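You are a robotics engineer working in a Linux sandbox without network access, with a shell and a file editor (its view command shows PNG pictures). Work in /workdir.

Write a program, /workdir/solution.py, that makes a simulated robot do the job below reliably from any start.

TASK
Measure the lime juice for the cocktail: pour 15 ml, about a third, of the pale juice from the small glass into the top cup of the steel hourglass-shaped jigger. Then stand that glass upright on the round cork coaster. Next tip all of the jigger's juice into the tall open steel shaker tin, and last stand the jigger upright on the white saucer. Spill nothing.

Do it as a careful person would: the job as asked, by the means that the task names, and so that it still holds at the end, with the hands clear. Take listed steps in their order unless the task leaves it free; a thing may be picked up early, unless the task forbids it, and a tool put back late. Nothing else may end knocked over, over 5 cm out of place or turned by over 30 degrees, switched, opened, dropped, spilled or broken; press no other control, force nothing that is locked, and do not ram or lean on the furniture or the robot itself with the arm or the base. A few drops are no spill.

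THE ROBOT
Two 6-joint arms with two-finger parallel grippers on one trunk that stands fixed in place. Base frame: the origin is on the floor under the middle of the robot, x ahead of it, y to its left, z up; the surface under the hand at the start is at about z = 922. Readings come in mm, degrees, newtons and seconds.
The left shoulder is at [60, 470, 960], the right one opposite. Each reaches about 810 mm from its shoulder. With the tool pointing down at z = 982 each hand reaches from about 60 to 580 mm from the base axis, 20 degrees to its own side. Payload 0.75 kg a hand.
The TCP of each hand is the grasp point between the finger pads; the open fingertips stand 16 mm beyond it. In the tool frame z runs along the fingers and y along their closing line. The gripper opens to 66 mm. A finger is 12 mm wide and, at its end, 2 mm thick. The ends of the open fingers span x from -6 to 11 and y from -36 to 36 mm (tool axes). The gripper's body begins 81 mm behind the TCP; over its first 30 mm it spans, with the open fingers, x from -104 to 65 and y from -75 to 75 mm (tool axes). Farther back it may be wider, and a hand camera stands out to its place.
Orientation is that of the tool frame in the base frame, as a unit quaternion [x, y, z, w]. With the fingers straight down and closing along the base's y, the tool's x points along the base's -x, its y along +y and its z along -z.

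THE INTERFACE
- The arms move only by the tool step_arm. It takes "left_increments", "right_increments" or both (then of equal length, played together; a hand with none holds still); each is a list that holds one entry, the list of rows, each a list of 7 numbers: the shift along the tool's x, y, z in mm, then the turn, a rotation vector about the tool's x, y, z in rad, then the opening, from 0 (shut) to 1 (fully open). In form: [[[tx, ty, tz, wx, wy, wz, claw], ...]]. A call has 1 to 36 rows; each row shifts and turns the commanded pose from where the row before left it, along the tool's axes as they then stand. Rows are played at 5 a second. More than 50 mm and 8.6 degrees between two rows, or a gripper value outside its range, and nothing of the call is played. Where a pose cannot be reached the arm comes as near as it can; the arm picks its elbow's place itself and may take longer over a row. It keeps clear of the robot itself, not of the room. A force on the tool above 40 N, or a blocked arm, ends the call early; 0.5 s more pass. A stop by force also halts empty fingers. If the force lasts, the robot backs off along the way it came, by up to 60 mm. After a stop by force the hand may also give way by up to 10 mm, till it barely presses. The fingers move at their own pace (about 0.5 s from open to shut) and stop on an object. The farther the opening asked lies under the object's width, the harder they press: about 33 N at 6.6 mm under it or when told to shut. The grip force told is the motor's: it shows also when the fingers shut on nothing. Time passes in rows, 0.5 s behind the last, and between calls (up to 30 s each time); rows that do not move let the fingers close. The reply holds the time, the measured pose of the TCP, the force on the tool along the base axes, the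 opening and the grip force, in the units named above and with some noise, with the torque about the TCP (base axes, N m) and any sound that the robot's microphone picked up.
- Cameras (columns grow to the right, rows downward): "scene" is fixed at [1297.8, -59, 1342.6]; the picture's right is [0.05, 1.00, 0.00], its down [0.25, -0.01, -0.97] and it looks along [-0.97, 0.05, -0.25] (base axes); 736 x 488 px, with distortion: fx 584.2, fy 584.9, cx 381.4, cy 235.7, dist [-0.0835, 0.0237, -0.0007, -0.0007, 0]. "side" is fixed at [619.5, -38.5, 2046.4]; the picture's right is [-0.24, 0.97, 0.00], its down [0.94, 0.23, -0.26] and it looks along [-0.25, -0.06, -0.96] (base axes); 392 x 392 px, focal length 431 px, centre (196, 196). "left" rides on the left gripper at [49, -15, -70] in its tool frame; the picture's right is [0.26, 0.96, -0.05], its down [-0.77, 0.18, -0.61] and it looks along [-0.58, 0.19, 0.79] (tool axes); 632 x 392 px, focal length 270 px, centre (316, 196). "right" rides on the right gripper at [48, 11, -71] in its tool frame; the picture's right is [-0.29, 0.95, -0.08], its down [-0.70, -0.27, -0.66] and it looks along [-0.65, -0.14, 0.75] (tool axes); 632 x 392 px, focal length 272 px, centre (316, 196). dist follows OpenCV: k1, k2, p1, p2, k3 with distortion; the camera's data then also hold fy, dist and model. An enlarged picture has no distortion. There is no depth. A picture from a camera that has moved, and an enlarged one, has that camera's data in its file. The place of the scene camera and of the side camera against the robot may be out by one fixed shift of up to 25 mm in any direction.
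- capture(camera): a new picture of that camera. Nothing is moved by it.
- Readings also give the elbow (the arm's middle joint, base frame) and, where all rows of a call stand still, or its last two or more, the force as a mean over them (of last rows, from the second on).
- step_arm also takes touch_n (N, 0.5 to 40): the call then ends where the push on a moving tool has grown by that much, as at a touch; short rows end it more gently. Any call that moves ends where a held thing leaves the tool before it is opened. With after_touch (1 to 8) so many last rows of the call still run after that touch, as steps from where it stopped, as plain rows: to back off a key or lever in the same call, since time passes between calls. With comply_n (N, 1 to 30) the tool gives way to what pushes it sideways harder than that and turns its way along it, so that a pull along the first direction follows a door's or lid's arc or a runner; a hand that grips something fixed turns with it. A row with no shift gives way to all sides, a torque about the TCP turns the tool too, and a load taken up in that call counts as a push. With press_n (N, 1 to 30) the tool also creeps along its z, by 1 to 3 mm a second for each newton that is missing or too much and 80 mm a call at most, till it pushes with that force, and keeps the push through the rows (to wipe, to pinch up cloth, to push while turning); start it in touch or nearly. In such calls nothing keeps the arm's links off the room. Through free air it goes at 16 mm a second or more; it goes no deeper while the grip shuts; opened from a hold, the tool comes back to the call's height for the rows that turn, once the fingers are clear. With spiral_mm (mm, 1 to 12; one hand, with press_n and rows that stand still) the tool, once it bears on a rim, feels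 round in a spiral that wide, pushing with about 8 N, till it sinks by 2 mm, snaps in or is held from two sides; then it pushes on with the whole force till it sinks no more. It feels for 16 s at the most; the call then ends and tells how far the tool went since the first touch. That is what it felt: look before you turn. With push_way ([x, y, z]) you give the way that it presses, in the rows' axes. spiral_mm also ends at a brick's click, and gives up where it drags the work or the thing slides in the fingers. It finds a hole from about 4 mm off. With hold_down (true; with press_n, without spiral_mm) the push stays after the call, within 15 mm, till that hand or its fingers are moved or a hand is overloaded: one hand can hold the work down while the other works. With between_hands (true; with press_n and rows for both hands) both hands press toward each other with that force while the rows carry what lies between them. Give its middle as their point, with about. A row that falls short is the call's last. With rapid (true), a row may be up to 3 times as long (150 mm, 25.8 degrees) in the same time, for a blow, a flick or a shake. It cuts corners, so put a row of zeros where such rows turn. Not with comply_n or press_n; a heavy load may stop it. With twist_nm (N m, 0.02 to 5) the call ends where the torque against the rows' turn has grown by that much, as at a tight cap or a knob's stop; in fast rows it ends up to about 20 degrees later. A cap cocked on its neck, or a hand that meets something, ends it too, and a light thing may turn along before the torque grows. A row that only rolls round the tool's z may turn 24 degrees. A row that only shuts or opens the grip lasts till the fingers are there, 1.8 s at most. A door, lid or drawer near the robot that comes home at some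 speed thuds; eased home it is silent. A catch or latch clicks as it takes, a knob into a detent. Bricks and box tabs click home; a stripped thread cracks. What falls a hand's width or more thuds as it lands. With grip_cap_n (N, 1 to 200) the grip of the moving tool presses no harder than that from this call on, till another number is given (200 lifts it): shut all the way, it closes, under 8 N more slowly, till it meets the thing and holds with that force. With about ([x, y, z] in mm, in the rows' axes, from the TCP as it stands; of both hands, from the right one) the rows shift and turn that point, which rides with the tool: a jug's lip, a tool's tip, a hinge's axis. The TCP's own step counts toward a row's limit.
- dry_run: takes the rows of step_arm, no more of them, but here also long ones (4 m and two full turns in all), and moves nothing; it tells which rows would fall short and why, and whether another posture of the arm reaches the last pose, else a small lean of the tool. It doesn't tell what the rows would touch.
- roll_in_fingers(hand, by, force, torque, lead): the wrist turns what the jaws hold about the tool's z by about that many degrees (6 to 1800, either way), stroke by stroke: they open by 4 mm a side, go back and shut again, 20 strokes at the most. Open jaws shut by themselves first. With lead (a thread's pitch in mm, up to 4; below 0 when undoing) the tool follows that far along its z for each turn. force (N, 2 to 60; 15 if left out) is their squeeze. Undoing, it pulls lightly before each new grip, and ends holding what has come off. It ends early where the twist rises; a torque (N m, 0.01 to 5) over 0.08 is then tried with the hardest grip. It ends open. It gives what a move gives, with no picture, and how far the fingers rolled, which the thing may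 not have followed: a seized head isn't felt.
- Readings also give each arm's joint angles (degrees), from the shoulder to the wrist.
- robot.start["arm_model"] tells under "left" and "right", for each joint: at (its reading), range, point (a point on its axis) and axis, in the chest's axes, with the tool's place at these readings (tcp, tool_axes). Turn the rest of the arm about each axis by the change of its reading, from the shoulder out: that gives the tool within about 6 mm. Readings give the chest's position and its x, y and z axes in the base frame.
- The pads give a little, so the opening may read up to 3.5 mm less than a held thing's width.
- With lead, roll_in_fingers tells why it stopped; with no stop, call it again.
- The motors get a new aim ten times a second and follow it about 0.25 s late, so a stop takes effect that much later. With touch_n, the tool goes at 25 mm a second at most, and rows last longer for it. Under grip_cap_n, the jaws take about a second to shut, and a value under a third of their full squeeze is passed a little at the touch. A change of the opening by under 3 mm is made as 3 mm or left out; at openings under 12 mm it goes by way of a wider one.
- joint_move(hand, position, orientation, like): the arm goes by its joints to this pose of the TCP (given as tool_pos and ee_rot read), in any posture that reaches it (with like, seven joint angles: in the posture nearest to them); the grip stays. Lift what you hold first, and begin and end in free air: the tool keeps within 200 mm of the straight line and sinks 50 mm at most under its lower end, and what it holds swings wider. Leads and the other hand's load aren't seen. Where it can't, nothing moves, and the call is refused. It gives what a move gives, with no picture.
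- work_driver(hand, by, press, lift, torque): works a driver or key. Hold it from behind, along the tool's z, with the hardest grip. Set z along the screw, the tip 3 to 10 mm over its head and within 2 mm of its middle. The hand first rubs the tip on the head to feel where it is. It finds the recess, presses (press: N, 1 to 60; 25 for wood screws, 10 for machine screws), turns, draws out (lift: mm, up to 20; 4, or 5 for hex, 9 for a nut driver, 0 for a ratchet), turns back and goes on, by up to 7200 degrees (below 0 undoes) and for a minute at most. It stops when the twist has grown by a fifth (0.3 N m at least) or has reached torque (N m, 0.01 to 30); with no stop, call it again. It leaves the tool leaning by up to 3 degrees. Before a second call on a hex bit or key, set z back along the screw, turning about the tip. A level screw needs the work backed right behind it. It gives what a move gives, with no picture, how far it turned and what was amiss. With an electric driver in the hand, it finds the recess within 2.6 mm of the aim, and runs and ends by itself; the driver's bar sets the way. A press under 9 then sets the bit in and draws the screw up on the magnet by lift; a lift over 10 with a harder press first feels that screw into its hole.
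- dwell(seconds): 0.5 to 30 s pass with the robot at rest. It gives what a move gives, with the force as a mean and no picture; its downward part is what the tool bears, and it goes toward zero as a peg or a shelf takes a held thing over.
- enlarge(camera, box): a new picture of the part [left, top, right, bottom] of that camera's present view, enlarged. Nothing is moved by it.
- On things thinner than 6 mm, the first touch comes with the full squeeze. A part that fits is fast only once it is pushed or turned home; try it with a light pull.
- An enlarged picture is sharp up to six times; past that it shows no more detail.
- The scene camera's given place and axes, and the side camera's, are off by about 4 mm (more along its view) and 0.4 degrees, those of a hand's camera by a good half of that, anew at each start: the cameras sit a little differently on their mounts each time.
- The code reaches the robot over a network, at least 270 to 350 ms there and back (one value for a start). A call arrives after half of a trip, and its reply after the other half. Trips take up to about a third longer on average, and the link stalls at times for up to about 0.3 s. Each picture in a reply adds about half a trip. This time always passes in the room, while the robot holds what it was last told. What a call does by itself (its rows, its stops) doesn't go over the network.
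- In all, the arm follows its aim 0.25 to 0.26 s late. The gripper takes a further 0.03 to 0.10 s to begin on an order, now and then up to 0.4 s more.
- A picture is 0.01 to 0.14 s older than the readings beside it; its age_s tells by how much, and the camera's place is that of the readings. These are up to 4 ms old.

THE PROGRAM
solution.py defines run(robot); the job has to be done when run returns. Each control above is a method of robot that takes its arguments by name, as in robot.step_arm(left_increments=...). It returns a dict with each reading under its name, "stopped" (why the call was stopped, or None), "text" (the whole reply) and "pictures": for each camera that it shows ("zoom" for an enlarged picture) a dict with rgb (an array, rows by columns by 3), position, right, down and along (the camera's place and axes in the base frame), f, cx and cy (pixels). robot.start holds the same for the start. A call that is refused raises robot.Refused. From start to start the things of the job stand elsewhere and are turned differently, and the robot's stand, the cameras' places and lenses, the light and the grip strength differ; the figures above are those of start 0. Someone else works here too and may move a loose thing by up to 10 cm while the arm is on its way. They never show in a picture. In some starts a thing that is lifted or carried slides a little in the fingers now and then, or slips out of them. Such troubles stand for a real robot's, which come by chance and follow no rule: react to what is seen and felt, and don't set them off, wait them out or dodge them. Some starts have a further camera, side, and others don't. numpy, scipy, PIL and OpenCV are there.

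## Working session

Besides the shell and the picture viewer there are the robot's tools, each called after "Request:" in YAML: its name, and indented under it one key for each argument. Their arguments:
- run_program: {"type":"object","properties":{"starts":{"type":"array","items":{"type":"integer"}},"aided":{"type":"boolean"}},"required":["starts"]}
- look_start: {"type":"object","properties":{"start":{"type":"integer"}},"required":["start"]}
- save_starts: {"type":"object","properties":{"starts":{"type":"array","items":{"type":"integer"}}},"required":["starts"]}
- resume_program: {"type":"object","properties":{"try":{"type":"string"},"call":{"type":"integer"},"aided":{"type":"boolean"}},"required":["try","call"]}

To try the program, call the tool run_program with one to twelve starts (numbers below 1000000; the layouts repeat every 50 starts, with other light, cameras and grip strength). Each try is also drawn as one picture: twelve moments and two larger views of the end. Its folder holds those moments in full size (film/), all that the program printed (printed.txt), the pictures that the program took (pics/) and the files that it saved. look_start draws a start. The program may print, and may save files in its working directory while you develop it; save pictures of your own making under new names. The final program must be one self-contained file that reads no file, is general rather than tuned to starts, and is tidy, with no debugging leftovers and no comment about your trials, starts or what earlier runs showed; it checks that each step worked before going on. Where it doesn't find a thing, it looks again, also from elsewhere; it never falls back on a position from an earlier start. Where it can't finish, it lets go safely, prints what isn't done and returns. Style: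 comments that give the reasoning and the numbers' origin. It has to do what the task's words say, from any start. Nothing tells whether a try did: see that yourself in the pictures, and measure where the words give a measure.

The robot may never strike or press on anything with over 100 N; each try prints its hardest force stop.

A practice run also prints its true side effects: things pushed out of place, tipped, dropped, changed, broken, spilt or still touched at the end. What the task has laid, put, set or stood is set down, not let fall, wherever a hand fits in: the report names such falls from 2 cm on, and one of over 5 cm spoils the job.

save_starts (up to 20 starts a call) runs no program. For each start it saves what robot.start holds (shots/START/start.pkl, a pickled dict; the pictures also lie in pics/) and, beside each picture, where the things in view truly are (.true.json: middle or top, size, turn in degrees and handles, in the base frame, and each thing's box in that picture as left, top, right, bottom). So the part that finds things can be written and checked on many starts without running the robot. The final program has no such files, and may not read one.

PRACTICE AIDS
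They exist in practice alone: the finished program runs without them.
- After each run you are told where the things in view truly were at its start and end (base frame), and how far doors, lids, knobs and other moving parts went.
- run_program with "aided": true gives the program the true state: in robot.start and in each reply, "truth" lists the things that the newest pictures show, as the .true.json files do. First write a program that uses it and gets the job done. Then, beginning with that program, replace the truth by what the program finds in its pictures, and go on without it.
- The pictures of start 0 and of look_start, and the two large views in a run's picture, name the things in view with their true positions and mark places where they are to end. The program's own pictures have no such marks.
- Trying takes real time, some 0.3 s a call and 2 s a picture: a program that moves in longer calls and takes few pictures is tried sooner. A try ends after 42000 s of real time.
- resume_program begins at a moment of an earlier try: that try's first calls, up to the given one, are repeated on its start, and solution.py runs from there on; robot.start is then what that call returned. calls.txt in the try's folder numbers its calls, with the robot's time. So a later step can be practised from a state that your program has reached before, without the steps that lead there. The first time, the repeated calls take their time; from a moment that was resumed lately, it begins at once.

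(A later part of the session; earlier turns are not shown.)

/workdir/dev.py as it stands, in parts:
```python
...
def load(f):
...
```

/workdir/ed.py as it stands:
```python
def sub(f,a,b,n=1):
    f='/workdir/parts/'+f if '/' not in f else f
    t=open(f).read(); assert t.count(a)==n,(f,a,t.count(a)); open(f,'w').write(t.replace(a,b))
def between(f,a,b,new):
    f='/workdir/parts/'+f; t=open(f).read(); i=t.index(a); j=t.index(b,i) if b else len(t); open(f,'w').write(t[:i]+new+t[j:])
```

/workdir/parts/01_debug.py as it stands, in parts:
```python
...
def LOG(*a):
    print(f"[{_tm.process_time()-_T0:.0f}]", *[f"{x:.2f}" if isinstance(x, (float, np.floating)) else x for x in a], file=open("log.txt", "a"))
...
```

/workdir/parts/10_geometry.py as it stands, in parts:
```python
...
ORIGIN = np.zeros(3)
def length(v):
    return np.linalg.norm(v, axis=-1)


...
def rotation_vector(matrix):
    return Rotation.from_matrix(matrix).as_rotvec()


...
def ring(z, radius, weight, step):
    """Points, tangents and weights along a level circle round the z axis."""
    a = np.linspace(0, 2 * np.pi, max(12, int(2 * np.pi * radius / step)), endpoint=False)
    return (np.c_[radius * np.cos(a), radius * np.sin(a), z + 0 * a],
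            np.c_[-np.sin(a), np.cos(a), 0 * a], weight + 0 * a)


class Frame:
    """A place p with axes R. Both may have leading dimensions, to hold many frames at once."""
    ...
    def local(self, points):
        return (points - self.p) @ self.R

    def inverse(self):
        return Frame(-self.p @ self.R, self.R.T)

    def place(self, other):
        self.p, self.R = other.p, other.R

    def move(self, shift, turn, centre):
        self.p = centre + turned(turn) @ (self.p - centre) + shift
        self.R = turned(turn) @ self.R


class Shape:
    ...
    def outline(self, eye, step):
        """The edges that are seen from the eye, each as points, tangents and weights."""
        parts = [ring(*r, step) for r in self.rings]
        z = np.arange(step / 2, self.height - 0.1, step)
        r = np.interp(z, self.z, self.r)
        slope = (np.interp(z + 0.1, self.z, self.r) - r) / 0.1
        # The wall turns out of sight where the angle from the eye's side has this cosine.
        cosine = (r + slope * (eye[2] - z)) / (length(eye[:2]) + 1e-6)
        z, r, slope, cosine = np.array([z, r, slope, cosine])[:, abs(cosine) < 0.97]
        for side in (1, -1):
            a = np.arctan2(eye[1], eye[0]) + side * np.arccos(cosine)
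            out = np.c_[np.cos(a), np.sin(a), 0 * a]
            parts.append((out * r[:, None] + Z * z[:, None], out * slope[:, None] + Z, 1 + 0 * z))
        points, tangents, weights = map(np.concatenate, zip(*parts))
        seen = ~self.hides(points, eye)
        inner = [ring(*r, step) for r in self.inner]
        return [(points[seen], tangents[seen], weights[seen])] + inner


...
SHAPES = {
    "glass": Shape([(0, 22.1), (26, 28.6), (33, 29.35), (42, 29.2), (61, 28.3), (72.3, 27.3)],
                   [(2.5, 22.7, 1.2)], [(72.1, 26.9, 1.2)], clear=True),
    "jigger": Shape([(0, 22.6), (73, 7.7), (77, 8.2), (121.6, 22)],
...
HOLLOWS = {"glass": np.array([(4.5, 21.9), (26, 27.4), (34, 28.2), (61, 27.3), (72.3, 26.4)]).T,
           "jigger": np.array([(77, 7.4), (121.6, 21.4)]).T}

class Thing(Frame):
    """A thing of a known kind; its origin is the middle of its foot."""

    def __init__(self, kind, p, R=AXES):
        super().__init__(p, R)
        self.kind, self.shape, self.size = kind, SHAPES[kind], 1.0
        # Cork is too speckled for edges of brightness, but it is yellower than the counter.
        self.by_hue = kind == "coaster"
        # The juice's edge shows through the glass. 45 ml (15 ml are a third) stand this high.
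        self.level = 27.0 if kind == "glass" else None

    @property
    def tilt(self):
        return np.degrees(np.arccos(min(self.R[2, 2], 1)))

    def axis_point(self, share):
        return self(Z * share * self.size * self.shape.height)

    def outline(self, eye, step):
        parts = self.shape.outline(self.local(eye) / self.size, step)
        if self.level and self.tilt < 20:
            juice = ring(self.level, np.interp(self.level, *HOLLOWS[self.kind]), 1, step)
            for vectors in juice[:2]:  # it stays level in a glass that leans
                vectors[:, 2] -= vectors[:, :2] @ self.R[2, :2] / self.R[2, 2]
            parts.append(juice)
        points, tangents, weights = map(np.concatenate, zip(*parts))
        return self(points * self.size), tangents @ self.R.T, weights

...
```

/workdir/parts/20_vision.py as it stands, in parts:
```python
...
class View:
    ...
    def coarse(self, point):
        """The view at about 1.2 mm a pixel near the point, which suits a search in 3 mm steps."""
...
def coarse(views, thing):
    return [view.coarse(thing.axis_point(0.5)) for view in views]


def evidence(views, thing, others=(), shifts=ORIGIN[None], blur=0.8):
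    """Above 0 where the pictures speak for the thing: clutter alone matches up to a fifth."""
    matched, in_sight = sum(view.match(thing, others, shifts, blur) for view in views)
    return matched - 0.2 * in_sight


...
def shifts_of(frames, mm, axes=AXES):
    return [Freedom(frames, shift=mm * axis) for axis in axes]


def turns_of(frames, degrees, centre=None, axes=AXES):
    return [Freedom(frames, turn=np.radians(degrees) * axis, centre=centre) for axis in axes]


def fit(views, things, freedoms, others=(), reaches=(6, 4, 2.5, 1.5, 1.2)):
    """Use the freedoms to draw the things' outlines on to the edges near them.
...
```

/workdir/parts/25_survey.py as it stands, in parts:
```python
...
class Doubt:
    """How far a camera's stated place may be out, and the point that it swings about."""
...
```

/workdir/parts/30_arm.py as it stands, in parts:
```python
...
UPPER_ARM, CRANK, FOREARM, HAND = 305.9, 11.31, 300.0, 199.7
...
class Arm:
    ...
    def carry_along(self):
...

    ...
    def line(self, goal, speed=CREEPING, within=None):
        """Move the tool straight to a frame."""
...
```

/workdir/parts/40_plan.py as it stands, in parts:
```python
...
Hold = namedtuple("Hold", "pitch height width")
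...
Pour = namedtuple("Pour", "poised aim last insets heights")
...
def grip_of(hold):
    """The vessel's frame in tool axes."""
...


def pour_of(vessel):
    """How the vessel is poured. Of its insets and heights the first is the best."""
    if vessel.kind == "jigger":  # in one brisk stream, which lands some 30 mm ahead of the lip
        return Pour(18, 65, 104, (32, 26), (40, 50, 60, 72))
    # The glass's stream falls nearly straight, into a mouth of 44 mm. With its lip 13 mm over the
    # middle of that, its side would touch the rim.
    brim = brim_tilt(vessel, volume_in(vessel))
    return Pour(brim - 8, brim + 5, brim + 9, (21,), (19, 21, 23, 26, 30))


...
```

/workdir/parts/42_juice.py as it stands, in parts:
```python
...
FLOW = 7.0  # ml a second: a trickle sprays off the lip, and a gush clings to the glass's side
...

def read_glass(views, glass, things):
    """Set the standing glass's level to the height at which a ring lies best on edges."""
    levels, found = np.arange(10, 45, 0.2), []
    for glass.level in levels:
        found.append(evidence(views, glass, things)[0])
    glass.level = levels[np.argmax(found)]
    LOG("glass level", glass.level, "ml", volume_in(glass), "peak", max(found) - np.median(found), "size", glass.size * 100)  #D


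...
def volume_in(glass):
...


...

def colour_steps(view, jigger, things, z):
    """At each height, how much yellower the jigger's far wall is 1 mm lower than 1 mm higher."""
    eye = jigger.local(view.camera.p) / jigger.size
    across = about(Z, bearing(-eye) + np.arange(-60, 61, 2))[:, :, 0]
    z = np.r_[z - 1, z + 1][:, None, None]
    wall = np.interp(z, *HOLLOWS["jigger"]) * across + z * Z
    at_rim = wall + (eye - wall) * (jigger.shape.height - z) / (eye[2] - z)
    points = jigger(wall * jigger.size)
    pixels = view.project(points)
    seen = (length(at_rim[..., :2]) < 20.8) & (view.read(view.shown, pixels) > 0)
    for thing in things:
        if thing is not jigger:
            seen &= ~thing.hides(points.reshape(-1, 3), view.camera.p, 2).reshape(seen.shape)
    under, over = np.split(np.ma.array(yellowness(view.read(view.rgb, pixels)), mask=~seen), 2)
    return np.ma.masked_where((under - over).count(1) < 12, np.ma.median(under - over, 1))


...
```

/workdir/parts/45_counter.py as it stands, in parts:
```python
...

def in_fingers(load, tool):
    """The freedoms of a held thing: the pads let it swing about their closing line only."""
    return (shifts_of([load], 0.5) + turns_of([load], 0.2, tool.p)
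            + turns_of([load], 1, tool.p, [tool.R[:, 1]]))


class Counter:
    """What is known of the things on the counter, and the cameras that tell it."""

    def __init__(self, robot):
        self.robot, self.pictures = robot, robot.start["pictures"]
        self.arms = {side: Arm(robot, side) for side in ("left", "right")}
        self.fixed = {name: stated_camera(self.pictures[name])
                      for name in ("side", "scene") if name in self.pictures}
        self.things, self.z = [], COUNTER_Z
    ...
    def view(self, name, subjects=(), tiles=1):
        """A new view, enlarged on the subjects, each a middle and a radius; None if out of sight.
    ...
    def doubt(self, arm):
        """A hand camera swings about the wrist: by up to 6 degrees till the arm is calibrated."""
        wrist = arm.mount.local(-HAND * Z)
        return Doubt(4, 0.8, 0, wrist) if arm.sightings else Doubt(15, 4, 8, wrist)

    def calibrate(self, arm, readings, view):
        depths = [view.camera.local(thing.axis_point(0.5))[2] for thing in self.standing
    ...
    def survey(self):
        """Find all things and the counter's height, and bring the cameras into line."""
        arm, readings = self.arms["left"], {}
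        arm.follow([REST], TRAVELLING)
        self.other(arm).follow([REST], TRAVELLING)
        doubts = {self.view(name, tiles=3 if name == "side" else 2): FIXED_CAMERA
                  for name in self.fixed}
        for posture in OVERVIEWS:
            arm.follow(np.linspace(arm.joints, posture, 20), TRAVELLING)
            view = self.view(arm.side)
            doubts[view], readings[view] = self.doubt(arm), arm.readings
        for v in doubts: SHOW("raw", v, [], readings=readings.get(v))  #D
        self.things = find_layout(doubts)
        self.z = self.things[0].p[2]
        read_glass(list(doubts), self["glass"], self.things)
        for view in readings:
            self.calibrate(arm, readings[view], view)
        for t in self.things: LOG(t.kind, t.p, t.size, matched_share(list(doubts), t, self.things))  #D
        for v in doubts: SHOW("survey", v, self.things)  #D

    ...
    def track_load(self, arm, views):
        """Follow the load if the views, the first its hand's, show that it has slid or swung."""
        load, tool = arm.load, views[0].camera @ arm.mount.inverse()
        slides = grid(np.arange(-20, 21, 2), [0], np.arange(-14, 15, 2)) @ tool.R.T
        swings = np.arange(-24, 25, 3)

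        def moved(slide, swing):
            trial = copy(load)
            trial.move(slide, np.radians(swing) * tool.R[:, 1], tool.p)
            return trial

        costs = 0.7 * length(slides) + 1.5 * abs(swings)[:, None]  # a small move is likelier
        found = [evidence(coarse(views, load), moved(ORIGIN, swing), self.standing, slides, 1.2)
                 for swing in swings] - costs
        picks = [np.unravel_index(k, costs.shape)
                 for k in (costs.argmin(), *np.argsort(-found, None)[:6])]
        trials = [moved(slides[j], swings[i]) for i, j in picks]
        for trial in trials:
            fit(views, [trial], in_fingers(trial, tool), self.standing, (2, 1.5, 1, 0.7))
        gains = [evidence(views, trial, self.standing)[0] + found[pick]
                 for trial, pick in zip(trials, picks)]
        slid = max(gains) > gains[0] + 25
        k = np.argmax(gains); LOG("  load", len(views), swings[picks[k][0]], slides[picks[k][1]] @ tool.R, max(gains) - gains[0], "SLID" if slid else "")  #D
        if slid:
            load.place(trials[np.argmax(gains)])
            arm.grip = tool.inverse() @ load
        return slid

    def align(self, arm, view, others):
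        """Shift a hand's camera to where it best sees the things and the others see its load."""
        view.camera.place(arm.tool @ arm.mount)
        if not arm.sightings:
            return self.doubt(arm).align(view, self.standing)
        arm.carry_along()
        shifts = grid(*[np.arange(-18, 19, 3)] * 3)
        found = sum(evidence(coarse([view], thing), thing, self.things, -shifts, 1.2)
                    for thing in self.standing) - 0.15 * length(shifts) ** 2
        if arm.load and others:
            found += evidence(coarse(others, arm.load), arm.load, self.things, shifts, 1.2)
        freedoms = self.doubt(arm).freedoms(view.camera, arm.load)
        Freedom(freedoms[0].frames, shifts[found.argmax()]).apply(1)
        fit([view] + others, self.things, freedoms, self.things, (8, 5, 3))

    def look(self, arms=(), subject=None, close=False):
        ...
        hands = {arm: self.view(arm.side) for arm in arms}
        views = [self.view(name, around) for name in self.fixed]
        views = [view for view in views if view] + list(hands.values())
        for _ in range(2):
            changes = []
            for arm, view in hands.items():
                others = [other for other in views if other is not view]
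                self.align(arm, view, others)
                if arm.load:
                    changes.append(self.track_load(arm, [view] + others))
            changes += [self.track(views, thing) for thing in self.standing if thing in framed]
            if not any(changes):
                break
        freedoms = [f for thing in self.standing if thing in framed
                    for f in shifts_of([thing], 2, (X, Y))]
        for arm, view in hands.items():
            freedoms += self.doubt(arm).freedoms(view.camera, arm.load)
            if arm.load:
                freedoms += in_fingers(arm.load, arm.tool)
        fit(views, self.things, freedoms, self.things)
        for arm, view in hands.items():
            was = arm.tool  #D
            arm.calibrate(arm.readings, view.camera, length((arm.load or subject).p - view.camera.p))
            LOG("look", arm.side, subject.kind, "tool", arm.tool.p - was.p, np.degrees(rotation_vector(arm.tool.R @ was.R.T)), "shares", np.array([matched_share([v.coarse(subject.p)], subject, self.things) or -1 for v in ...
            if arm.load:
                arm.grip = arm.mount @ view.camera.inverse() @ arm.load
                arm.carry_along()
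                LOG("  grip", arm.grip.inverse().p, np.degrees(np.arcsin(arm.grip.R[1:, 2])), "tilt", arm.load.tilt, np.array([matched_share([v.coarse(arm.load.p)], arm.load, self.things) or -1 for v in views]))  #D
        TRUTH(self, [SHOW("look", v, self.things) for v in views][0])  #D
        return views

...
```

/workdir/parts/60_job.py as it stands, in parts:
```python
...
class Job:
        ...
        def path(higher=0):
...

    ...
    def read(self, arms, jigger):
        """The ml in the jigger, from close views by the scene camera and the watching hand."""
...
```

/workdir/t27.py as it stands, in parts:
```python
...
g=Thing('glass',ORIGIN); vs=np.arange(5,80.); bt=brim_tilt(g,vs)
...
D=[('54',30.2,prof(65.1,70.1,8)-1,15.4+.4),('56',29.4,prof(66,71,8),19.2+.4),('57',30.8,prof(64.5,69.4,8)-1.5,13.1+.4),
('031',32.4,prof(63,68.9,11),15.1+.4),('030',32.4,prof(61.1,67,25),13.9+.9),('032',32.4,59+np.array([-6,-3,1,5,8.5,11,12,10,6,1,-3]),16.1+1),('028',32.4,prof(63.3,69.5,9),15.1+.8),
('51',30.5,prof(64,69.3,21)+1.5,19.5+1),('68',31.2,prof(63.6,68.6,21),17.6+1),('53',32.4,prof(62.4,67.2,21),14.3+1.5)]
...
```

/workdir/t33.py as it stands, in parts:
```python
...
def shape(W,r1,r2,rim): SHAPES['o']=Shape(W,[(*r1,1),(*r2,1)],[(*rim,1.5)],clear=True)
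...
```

```bash
cd /workdir && python3 - <<'EOF'
from ed import *
f='10_geometry.py'
sub(f,'''[(0, 22.1), (26, 28.6), (33, 29.35), (42, 29.2), (61, 28.3), (72.3, 27.3)],
                   [(2.5, 22.7, 1.2)], [(72.1, 26.9, 1.2)], clear=True),''','''[(0, 22.2), (26, 28.7), (33, 29.4), (42, 29.3), (61, 28.4), (72.3, 27.5)],
                   [(1.5, 22.5, 1), (6, 23.6, 1)], [(72.1, 27, 1.5)], clear=True),''')
between(f,"        # The juice's edge shows through","    @property",'''        # How high the juice stands, as its edge shows through the glass, and how much there is.
        self.level, self.ml = USUAL_LEVEL if kind == "glass" else None, None

''')
between(f,"        if self.level and self.tilt < 20:","        points, tangents, weights = map",'''        if self.level and not self.tilt:  # in the hand it sways
            parts.append(ring(self.level, np.interp(self.level, *HOLLOWS[self.kind]), 1, step))
''')
sub(f,'''

class Thing(Frame):''','''USUAL_LEVEL = 30.5  # some 50 ml, of which 15 are about a third, stand this high in the glass


class Thing(Frame):''')
f='42_juice.py'
between(f,"def read_glass(","def colour_steps(",'''def read_level(views, glass, things):
    """Set the standing glass's level to the height at which a ring clearly lies best on edges."""
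    before, levels, found = glass.level, np.arange(12, 55, 0.2), []
    for glass.level in levels:
        found.append(evidence(views, glass, things)[0])
    glass.level = levels[np.argmax(found)] if max(found) > np.median(found) + 40 else before
    LOG("glass level", glass.level, "peak", max(found) - np.median(found))  #D


def glass_slices():
    """Heights and radii of thin slices of the glass's hollow, and the ml in each per mm²."""
    z = np.linspace(*HOLLOWS["glass"][0, [0, -1]], 400)
    return z, np.interp(z, *HOLLOWS["glass"]), (z[1] - z[0]) / 1000


def volume_at(level):
    """The ml in the glass at a level as read.

    The juice's rounded edge reads up to 1.5 mm off with the light, so only what lies farther than
    that from the usual level is believed.
    """
    z, r, scale = glass_slices()
    level -= np.clip(level - USUAL_LEVEL, -1.5, 1.5)
    return np.interp(level, z, np.cumsum(np.pi * r ** 2) * scale)


def brim_tilt(volume):
    """The tilt at which that much juice begins to run: 1.2 degrees before it is up to the lip."""
    z, r, scale = glass_slices()
    tilts = np.arange(89, 20, -1)
    # The level plane through the lip cuts each slice at this share of its radius.
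    cut = np.clip((r[-1] - (z[-1] - z) / np.tan(np.radians(tilts))[:, None]) / r, -1, 1)
    held = (r ** 2 * (np.arccos(cut) - cut * np.sqrt(1 - cut ** 2))).sum(1) * scale
    return np.interp(volume, held, tilts) - 1.2


def dose_tilts(volume, wanted):
    """The tilts, one for each row, that pour the wanted ml of that volume in an even stream.

    As over a round weir, the flow grows with the square of what stands above the lip: it was
    measured as 0.08 ml a second per ml².
    """
    rows = max(2, round(5 * wanted / FLOW) - 1)
    above = np.sqrt(5 * wanted / (rows + 1) / 0.08)  # tipping in and out adds a row's worth
    steady = brim_tilt(volume - above - wanted * (np.arange(rows) + 1) / (rows + 1))
    return np.r_[steady[0] - (7, 5.5, 4, 2.6, 1.2), steady, steady[-1] - (1.5, 3, 5, 7, 9)]


''')
sub('40_plan.py',"brim = brim_tilt(vessel, volume_in(vessel))","brim = brim_tilt(vessel.ml)")
sub('40_plan.py',"Pour(brim - 8, brim + 5, brim + 9,","Pour(brim - 7, brim + 5, brim + 9,")
f='45_counter.py'
between(f,"def in_fingers(","class Counter:","")
between(f,"        def moved(slide, swing):","    def align(",'''        def moved(slide, swing):
            trial = copy(load)
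            trial.move(slide, np.radians(swing) * tool.R[:, 1], tool.p)
            return trial

        def refined(i, j):
            trial = moved(slides[j], swings[i])
            freedoms = shifts_of([trial], 0.5)
            if swings[i]:
                freedoms += turns_of([trial], 1, tool.p, [tool.R[:, 1]])
            fit(views, [trial], freedoms, self.standing, (2, 1.5, 1, 0.7))
            return evidence(views, trial, self.standing)[0] + found[i, j], trial

        # A small move is likelier, and stray edges in the glass can speak for a swing by up to 30.
        costs = 2 * length(slides) + (30 * (swings != 0) + abs(swings))[:, None]
        found = [evidence(coarse(views, load), moved(ORIGIN, swing), self.standing, slides, 1.2)
                 for swing in swings] - costs
        picks = np.unravel_index([costs.argmin(), *np.argsort(-found, None)[:7]], costs.shape)
        _, best = max(map(refined, *picks), key=lambda pair: pair[0])
        slid = length(best.p - load.p) + length(best.axis_point(1) - load.axis_point(1)) > 3
        LOG("  load", len(views), (best(load.local(tool.p)) - tool.p) @ tool.R, np.degrees(rotation_vector(best.R @ load.R.T) @ tool.R[:, 1]), "SLID" if slid else "")  #D
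        load.place(best)
        arm.grip = tool.inverse() @ load
        return slid

''')
sub(f,'''        """Follow the load if the views, the first its hand's, show that it has slid or swung."""
''','''        """Find the load in the views, the first its hand's. True if it has moved in the fingers.

        The pads let it slide along them and swing about their closing line.
        """
''')
sub(f,'''            if arm.load:
                freedoms += in_fingers(arm.load, arm.tool)
''','')
sub(f,'''            if arm.load:
                arm.grip = arm.mount @ view.camera.inverse() @ arm.load
                arm.carry_along()
                LOG("  grip"''','''            arm.carry_along()
            if arm.load: LOG("  grip"''')
sub(f,"            was = arm.tool  #D\n","            was, subject = arm.tool, subject or arm.load  #D\n")
sub(f,'''        read_glass(list(doubts), self["glass"], self.things)
''','''        read_level(list(doubts), self["glass"], self.things)
        self["glass"].ml = volume_at(self["glass"].level)
''')
EOF
cat > t22.py <<'EOF'
"replay the load tracking on saved looks"
from t14 import *
import re,dev
from types import SimpleNamespace as NS
dev.LOG=lambda *a:0
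for run in sys.argv[1:]:
  log=open(f'runs/{run}/log.txt').read()
  for kind in ('glass','jigger'):
    if not os.path.exists(f'runs/{run}/ck_{kind}.pkl'): continue
    st=pickle.load(open(f'runs/{run}/ck_{kind}.pkl','rb')); a=[a for a in st['arms'].values() if a['load']][0]; mount=Frame(*a['mount'])
    h=re.findall(rf'leg {kind} .*pitch=(\d+), height=(\d+)',log)[0]; arm=NS(mount=mount,grip=grip_of(Hold(int(h[0]),int(h[1]),0))); print('\n'+run,kind,*h,end=': ')
    firsts=[int(n) for n in re.findall(r'v(\d+)_look',log)]; tt=dict((int(n),t) for n,t in re.findall(r'v(\d+)_look TILT (\d+)',log))
    for f in held(run,kind,110):
        n=int(f[-12:-9]); n0=max(k for k in firsts if k<=n); n1=min([k for k in firsts if k>n]+[n+1])
        V=[load(f)]+[load(x) for k in range(n0,min(n1,n0+4)) if k!=n for x in glob.glob(f'runs/{run}/v{k:03d}_look.pkl')]; v=V[0]
        tool=v.camera@mount.inverse(); g=arm.load=v.D[kind]; O=[t for t in v.things if t is not g]
        if kind=='glass': g.size=1
        g.place(tool@arm.grip)
        for _ in range(2):
            fit(V,v.things,Doubt(4,.8,0,mount.local(-HAND*Z)).freedoms(v.camera,g),v.things,(8,5,3))
            if not Counter.track_load(NS(standing=O),arm,V): break
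        fit(V,v.things,Doubt(4,.8,0,mount.local(-HAND*Z)).freedoms(v.camera,g),v.things); G=arm.grip
        print(*G.inverse().p.round().astype(int),f'{np.degrees(np.arctan2(-G.R[2,2],-G.R[0,2])):.0f}° {g.tilt:.1f}/{tt.get(n0,"")}',end=' | ')
EOF
(python3 t22.py 025_start51 025_start53 025_start68 > o1 & python3 t22.py 033_start54 033_start55 033_start56 033_start57 > o2; wait; cat o1 o2); cat >> t27.py <<'EOF'
EOF
python3 - <<'EOF'
from dev import *
vs=np.arange(5,80.); bt=brim_tilt(vs)
def sim(V,t):
    V0=V
    for a in np.interp(np.arange(0,len(t)+3,.1),np.arange(len(t)),t): V-=.02*.08*max(V-np.interp(-a,-bt,vs),0)**2
    return round(V0-V,1)
V=volume_at(30.5); print('\n',V)
for v,w in((V,11),(V-7,8),(V-10,5),(V-12,3),(V-14,1)): print(w,*[sim(v,dose_tilts(v,w)+d) for d in(-2,-1,0,1,2)],dose_tilts(v,w).max())
EOF
```

```text
025_start51 glass 32 35: 4 -2 35 32° 0.9/2 | 6 0 37 32° 1.3/1 | 7 0 37 32° 51.3/51 | 5 -1 37 32° 0.6/4 | 8 0 36 32° 0.6/5 | 5 -2 33 32° 2.8/3 | 
025_start51 jigger 28 74: 4 0 73 28° 0.6/0 | 2 0 73 28° 0.2/1 | 2 0 73 28° 17.6/18 | 3 1 73 28° 105.0/105 | 2 0 73 28° 0.8/1 | 2 0 73 28° 0.7/0 | 
025_start53 glass 32 35: 4 0 35 32° 0.3/1 | 4 0 35 32° 0.4/1 | 4 0 36 32° 50.5/51 | 6 0 34 32° 1.0/3 | 5 -1 34 34° 2.6/3 | 5 -1 35 34° 1.6/2 | 
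025_start53 jigger 16 74: 0 0 74 16° 1.6/1 | 2 1 72 16° 1.1/3 | 2 1 73 16° 18.6/20 | 6 -1 74 8° 108.2/109 | 5 0 74 -1° 12.9/13 | 5 0 74 -1° 0.5/1 | 
025_start68 glass 26 45: 3 2 46 26° 0.8/0 | 5 0 44 26° 1.2/1 | 6 0 44 26° 51.9/52 | 6 0 45 26° 52.2/52 | 6 -1 44 26° 0.9/1 | 7 0 45 26° 1.2/1 | 7 0 45 26° 0.3/1 | 
025_start68 jigger 10 74: 2 0 73 10° 0.5/1 | 2 -1 74 10° 0.6/1 | 2 0 73 10° 18.1/18 | 2 0 73 10° 103.6/104 | 2 -1 72 10° 0.9/0 | 3 -1 74 10° 2.1/1 | 
033_start54 glass 42 42: 3 -1 43 42° 0.4/1 | 3 0 43 42° 2.1/2 | 3 0 43 42° 51.7/52 | 3 0 43 42° 51.8/52 | 3 -1 43 42° 2.1/2 | 3 -1 43 42° 1.1/1 | 3 0 43 42° 0.5/0 | 
033_start54 jigger 28 74: 3 -1 73 28° 1.0/1 | 4 0 73 28° 3.1/3 | 4 1 73 28° 16.4/17 | 4 1 73 28° 17.5/17 | 
033_start55 glass 50 42: -2 -2 41 50° 1.1/0 | -2 -1 41 50° 1.8/2 | -1 -1 41 50° 52.3/52 | -1 -1 41 50° 52.6/52 | 
033_start56 glass 42 42: 1 1 44 42° 1.6/ | 4 0 45 42° 2.3/ | 4 0 45 42° 53.4/ | 4 0 45 42° 53.3/ | 4 0 45 42° 0.9/ | 4 0 45 42° 0.8/ | 4 0 45 42° 1.3/ | 
033_start56 jigger 34 74: 2 0 71 34° 0.3/ | 1 0 71 34° 4.6/0 | 4 0 72 30° 17.4/17 | 5 1 73 30° 17.7/18 | 
033_start57 glass 35 42: 1 0 41 35° 2.7/1 | 4 0 42 35° 2.1/2 | 4 0 42 35° 49.3/50 | 4 1 42 35° 48.2/50 | 5 0 42 35° 0.8/1 | 5 0 43 35° 55.0/56 | 5 0 43 35° 56.2/56 | 5 0 42 35° 56.2/56 | 5 0 43 35° 54.2/56 | 5 0 43 35° 1.4/1 | 5 0 43 35° 2.5/1 | 5 0 43 35° 1.4/1 | 
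033_start57 jigger 16 74: 3 -1 74 16° 0.6/0 | 2 -1 74 16° 3.4/2 | 2 -1 73 16° 19.5/19 | 2 -1 74 16° 18.4/18 | 
 52.33552483071353
11 6.5 8.6 10.7 12.9 15.0 66.63286954556001
8 4.1 5.9 7.8 9.7 11.7 68.4179497350284
5 1.9 3.3 4.8 6.5 8.3 68.32166386695499
3 0.7 1.6 2.8 4.2 5.8 68.00319573993286
1 0.0 0.2 0.7 1.6 2.8 66.7820548051001
```

```bash
cd /workdir && python3 - <<'EOF'
from ed import *
f='45_counter.py'
sub(f,"costs = 2 * length(slides) + (30 * (swings != 0) + abs(swings))[:, None]","costs = length(slides) + (30 * load.shape.clear * (swings != 0) + abs(swings))[:, None]")
sub(f,'''        """A hand camera swings about the wrist: by up to 6 degrees till the arm is calibrated."""
        wrist = arm.mount.local(-HAND * Z)
''','''        """A hand camera swings about the wrist: by up to 6 degrees till the arm is calibrated."""
        wrist = arm.mount.local(-HAND * Z)
        if arm.load:  # that hides too much for the picture to know better than the joints
            return Doubt(4, 0.1, 0, wrist)
''')
EOF
sed -i 's/Doubt(4,.8/Doubt(4,.1/g' t22.py; (python3 t22.py 025_start51 025_start53 025_start68 > o1 & python3 t22.py 033_start54 033_start55 033_start56 033_start57 > o2; wait; cat o1 o2)
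```

```text
025_start51 glass 32 35: 4 -2 35 32° 0.8/2 | 6 0 37 32° 1.3/1 | 6 0 37 32° 51.2/51 | 5 -1 37 32° 0.7/4 | 8 0 36 32° 0.6/5 | 5 -2 33 32° 2.4/3 | 
025_start51 jigger 28 74: 4 0 74 26° 1.2/0 | 4 0 74 26° 1.7/1 | 3 0 73 26° 18.0/18 | 3 0 73 26° 105.8/105 | 3 0 73 26° 1.0/1 | 4 0 73 29° 1.2/0 | 
025_start53 glass 32 35: 4 0 35 32° 0.3/1 | 4 0 35 32° 0.4/1 | 4 -1 35 32° 50.3/51 | 6 0 34 32° 1.0/3 | 5 -1 34 34° 2.6/3 | 5 -1 35 34° 1.6/2 | 
025_start53 jigger 16 74: 0 0 74 16° 1.2/1 | 2 1 72 16° 0.7/3 | 1 2 77 15° 20.3/20 | 5 1 79 9° 108.8/109 | 2 1 71 -1° 12.5/13 | 3 0 71 -1° 0.6/1 | 
025_start68 glass 26 45: 3 2 46 26° 1.0/0 | 3 0 43 26° 1.1/1 | 3 0 43 26° 51.9/52 | 4 0 43 26° 52.4/52 | 5 0 44 26° 0.8/1 | 6 0 44 26° 1.2/1 | 7 0 45 26° 0.4/1 | 
025_start68 jigger 10 74: 2 0 73 10° 0.5/1 | 2 -1 74 10° 0.5/1 | 2 0 73 10° 18.1/18 | 2 0 73 10° 103.6/104 | 2 -1 73 10° 0.6/0 | 3 -1 75 10° 1.8/1 | 
033_start54 glass 42 42: 3 -1 43 42° 0.3/1 | 3 0 43 42° 2.1/2 | 3 0 43 42° 51.7/52 | 3 0 43 42° 51.6/52 | 3 -1 43 42° 3.0/2 | 3 0 43 42° 1.0/1 | 3 0 43 42° 0.5/0 | 
033_start54 jigger 28 74: 0 1 70 31° 2.6/1 | 0 1 70 30° 3.0/3 | 0 2 71 30° 17.0/17 | 0 2 71 30° 17.4/17 | 
033_start55 glass 50 42: -2 -2 41 50° 1.1/0 | 2 0 41 50° 2.3/2 | 2 0 41 50° 52.6/52 | 2 0 41 50° 52.7/52 | 
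033_start56 glass 42 42: 1 1 44 42° 1.4/ | 4 0 45 42° 2.1/ | 4 0 45 42° 53.4/ | 4 0 45 42° 53.3/ | 4 0 45 42° 0.8/ | 4 0 45 42° 0.8/ | 4 0 45 42° 1.3/ | 
033_start56 jigger 34 74: 0 -1 74 28° 5.6/ | 5 0 73 30° 0.5/0 | 5 0 73 30° 17.7/17 | 5 0 73 28° 17.8/18 | 
033_start57 glass 35 42: 1 0 41 35° 2.7/1 | 4 0 42 35° 2.2/2 | 5 0 43 35° 50.2/50 | 5 0 43 35° 50.1/50 | 5 0 42 35° 1.3/1 | 5 0 43 35° 55.3/56 | 4 0 43 35° 56.6/56 | 5 0 42 35° 55.9/56 | 5 0 42 35° 55.9/56 | 5 0 43 35° 1.4/1 | 5 0 43 35° 2.2/1 | 2 1 42 35° 1.3/1 | 
033_start57 jigger 16 74: 3 -1 74 16° 0.6/0 | 2 -1 73 17° 2.2/2 | 2 -1 73 17° 19.0/19 | 2 -1 73 16° 18.8/18 | 
```

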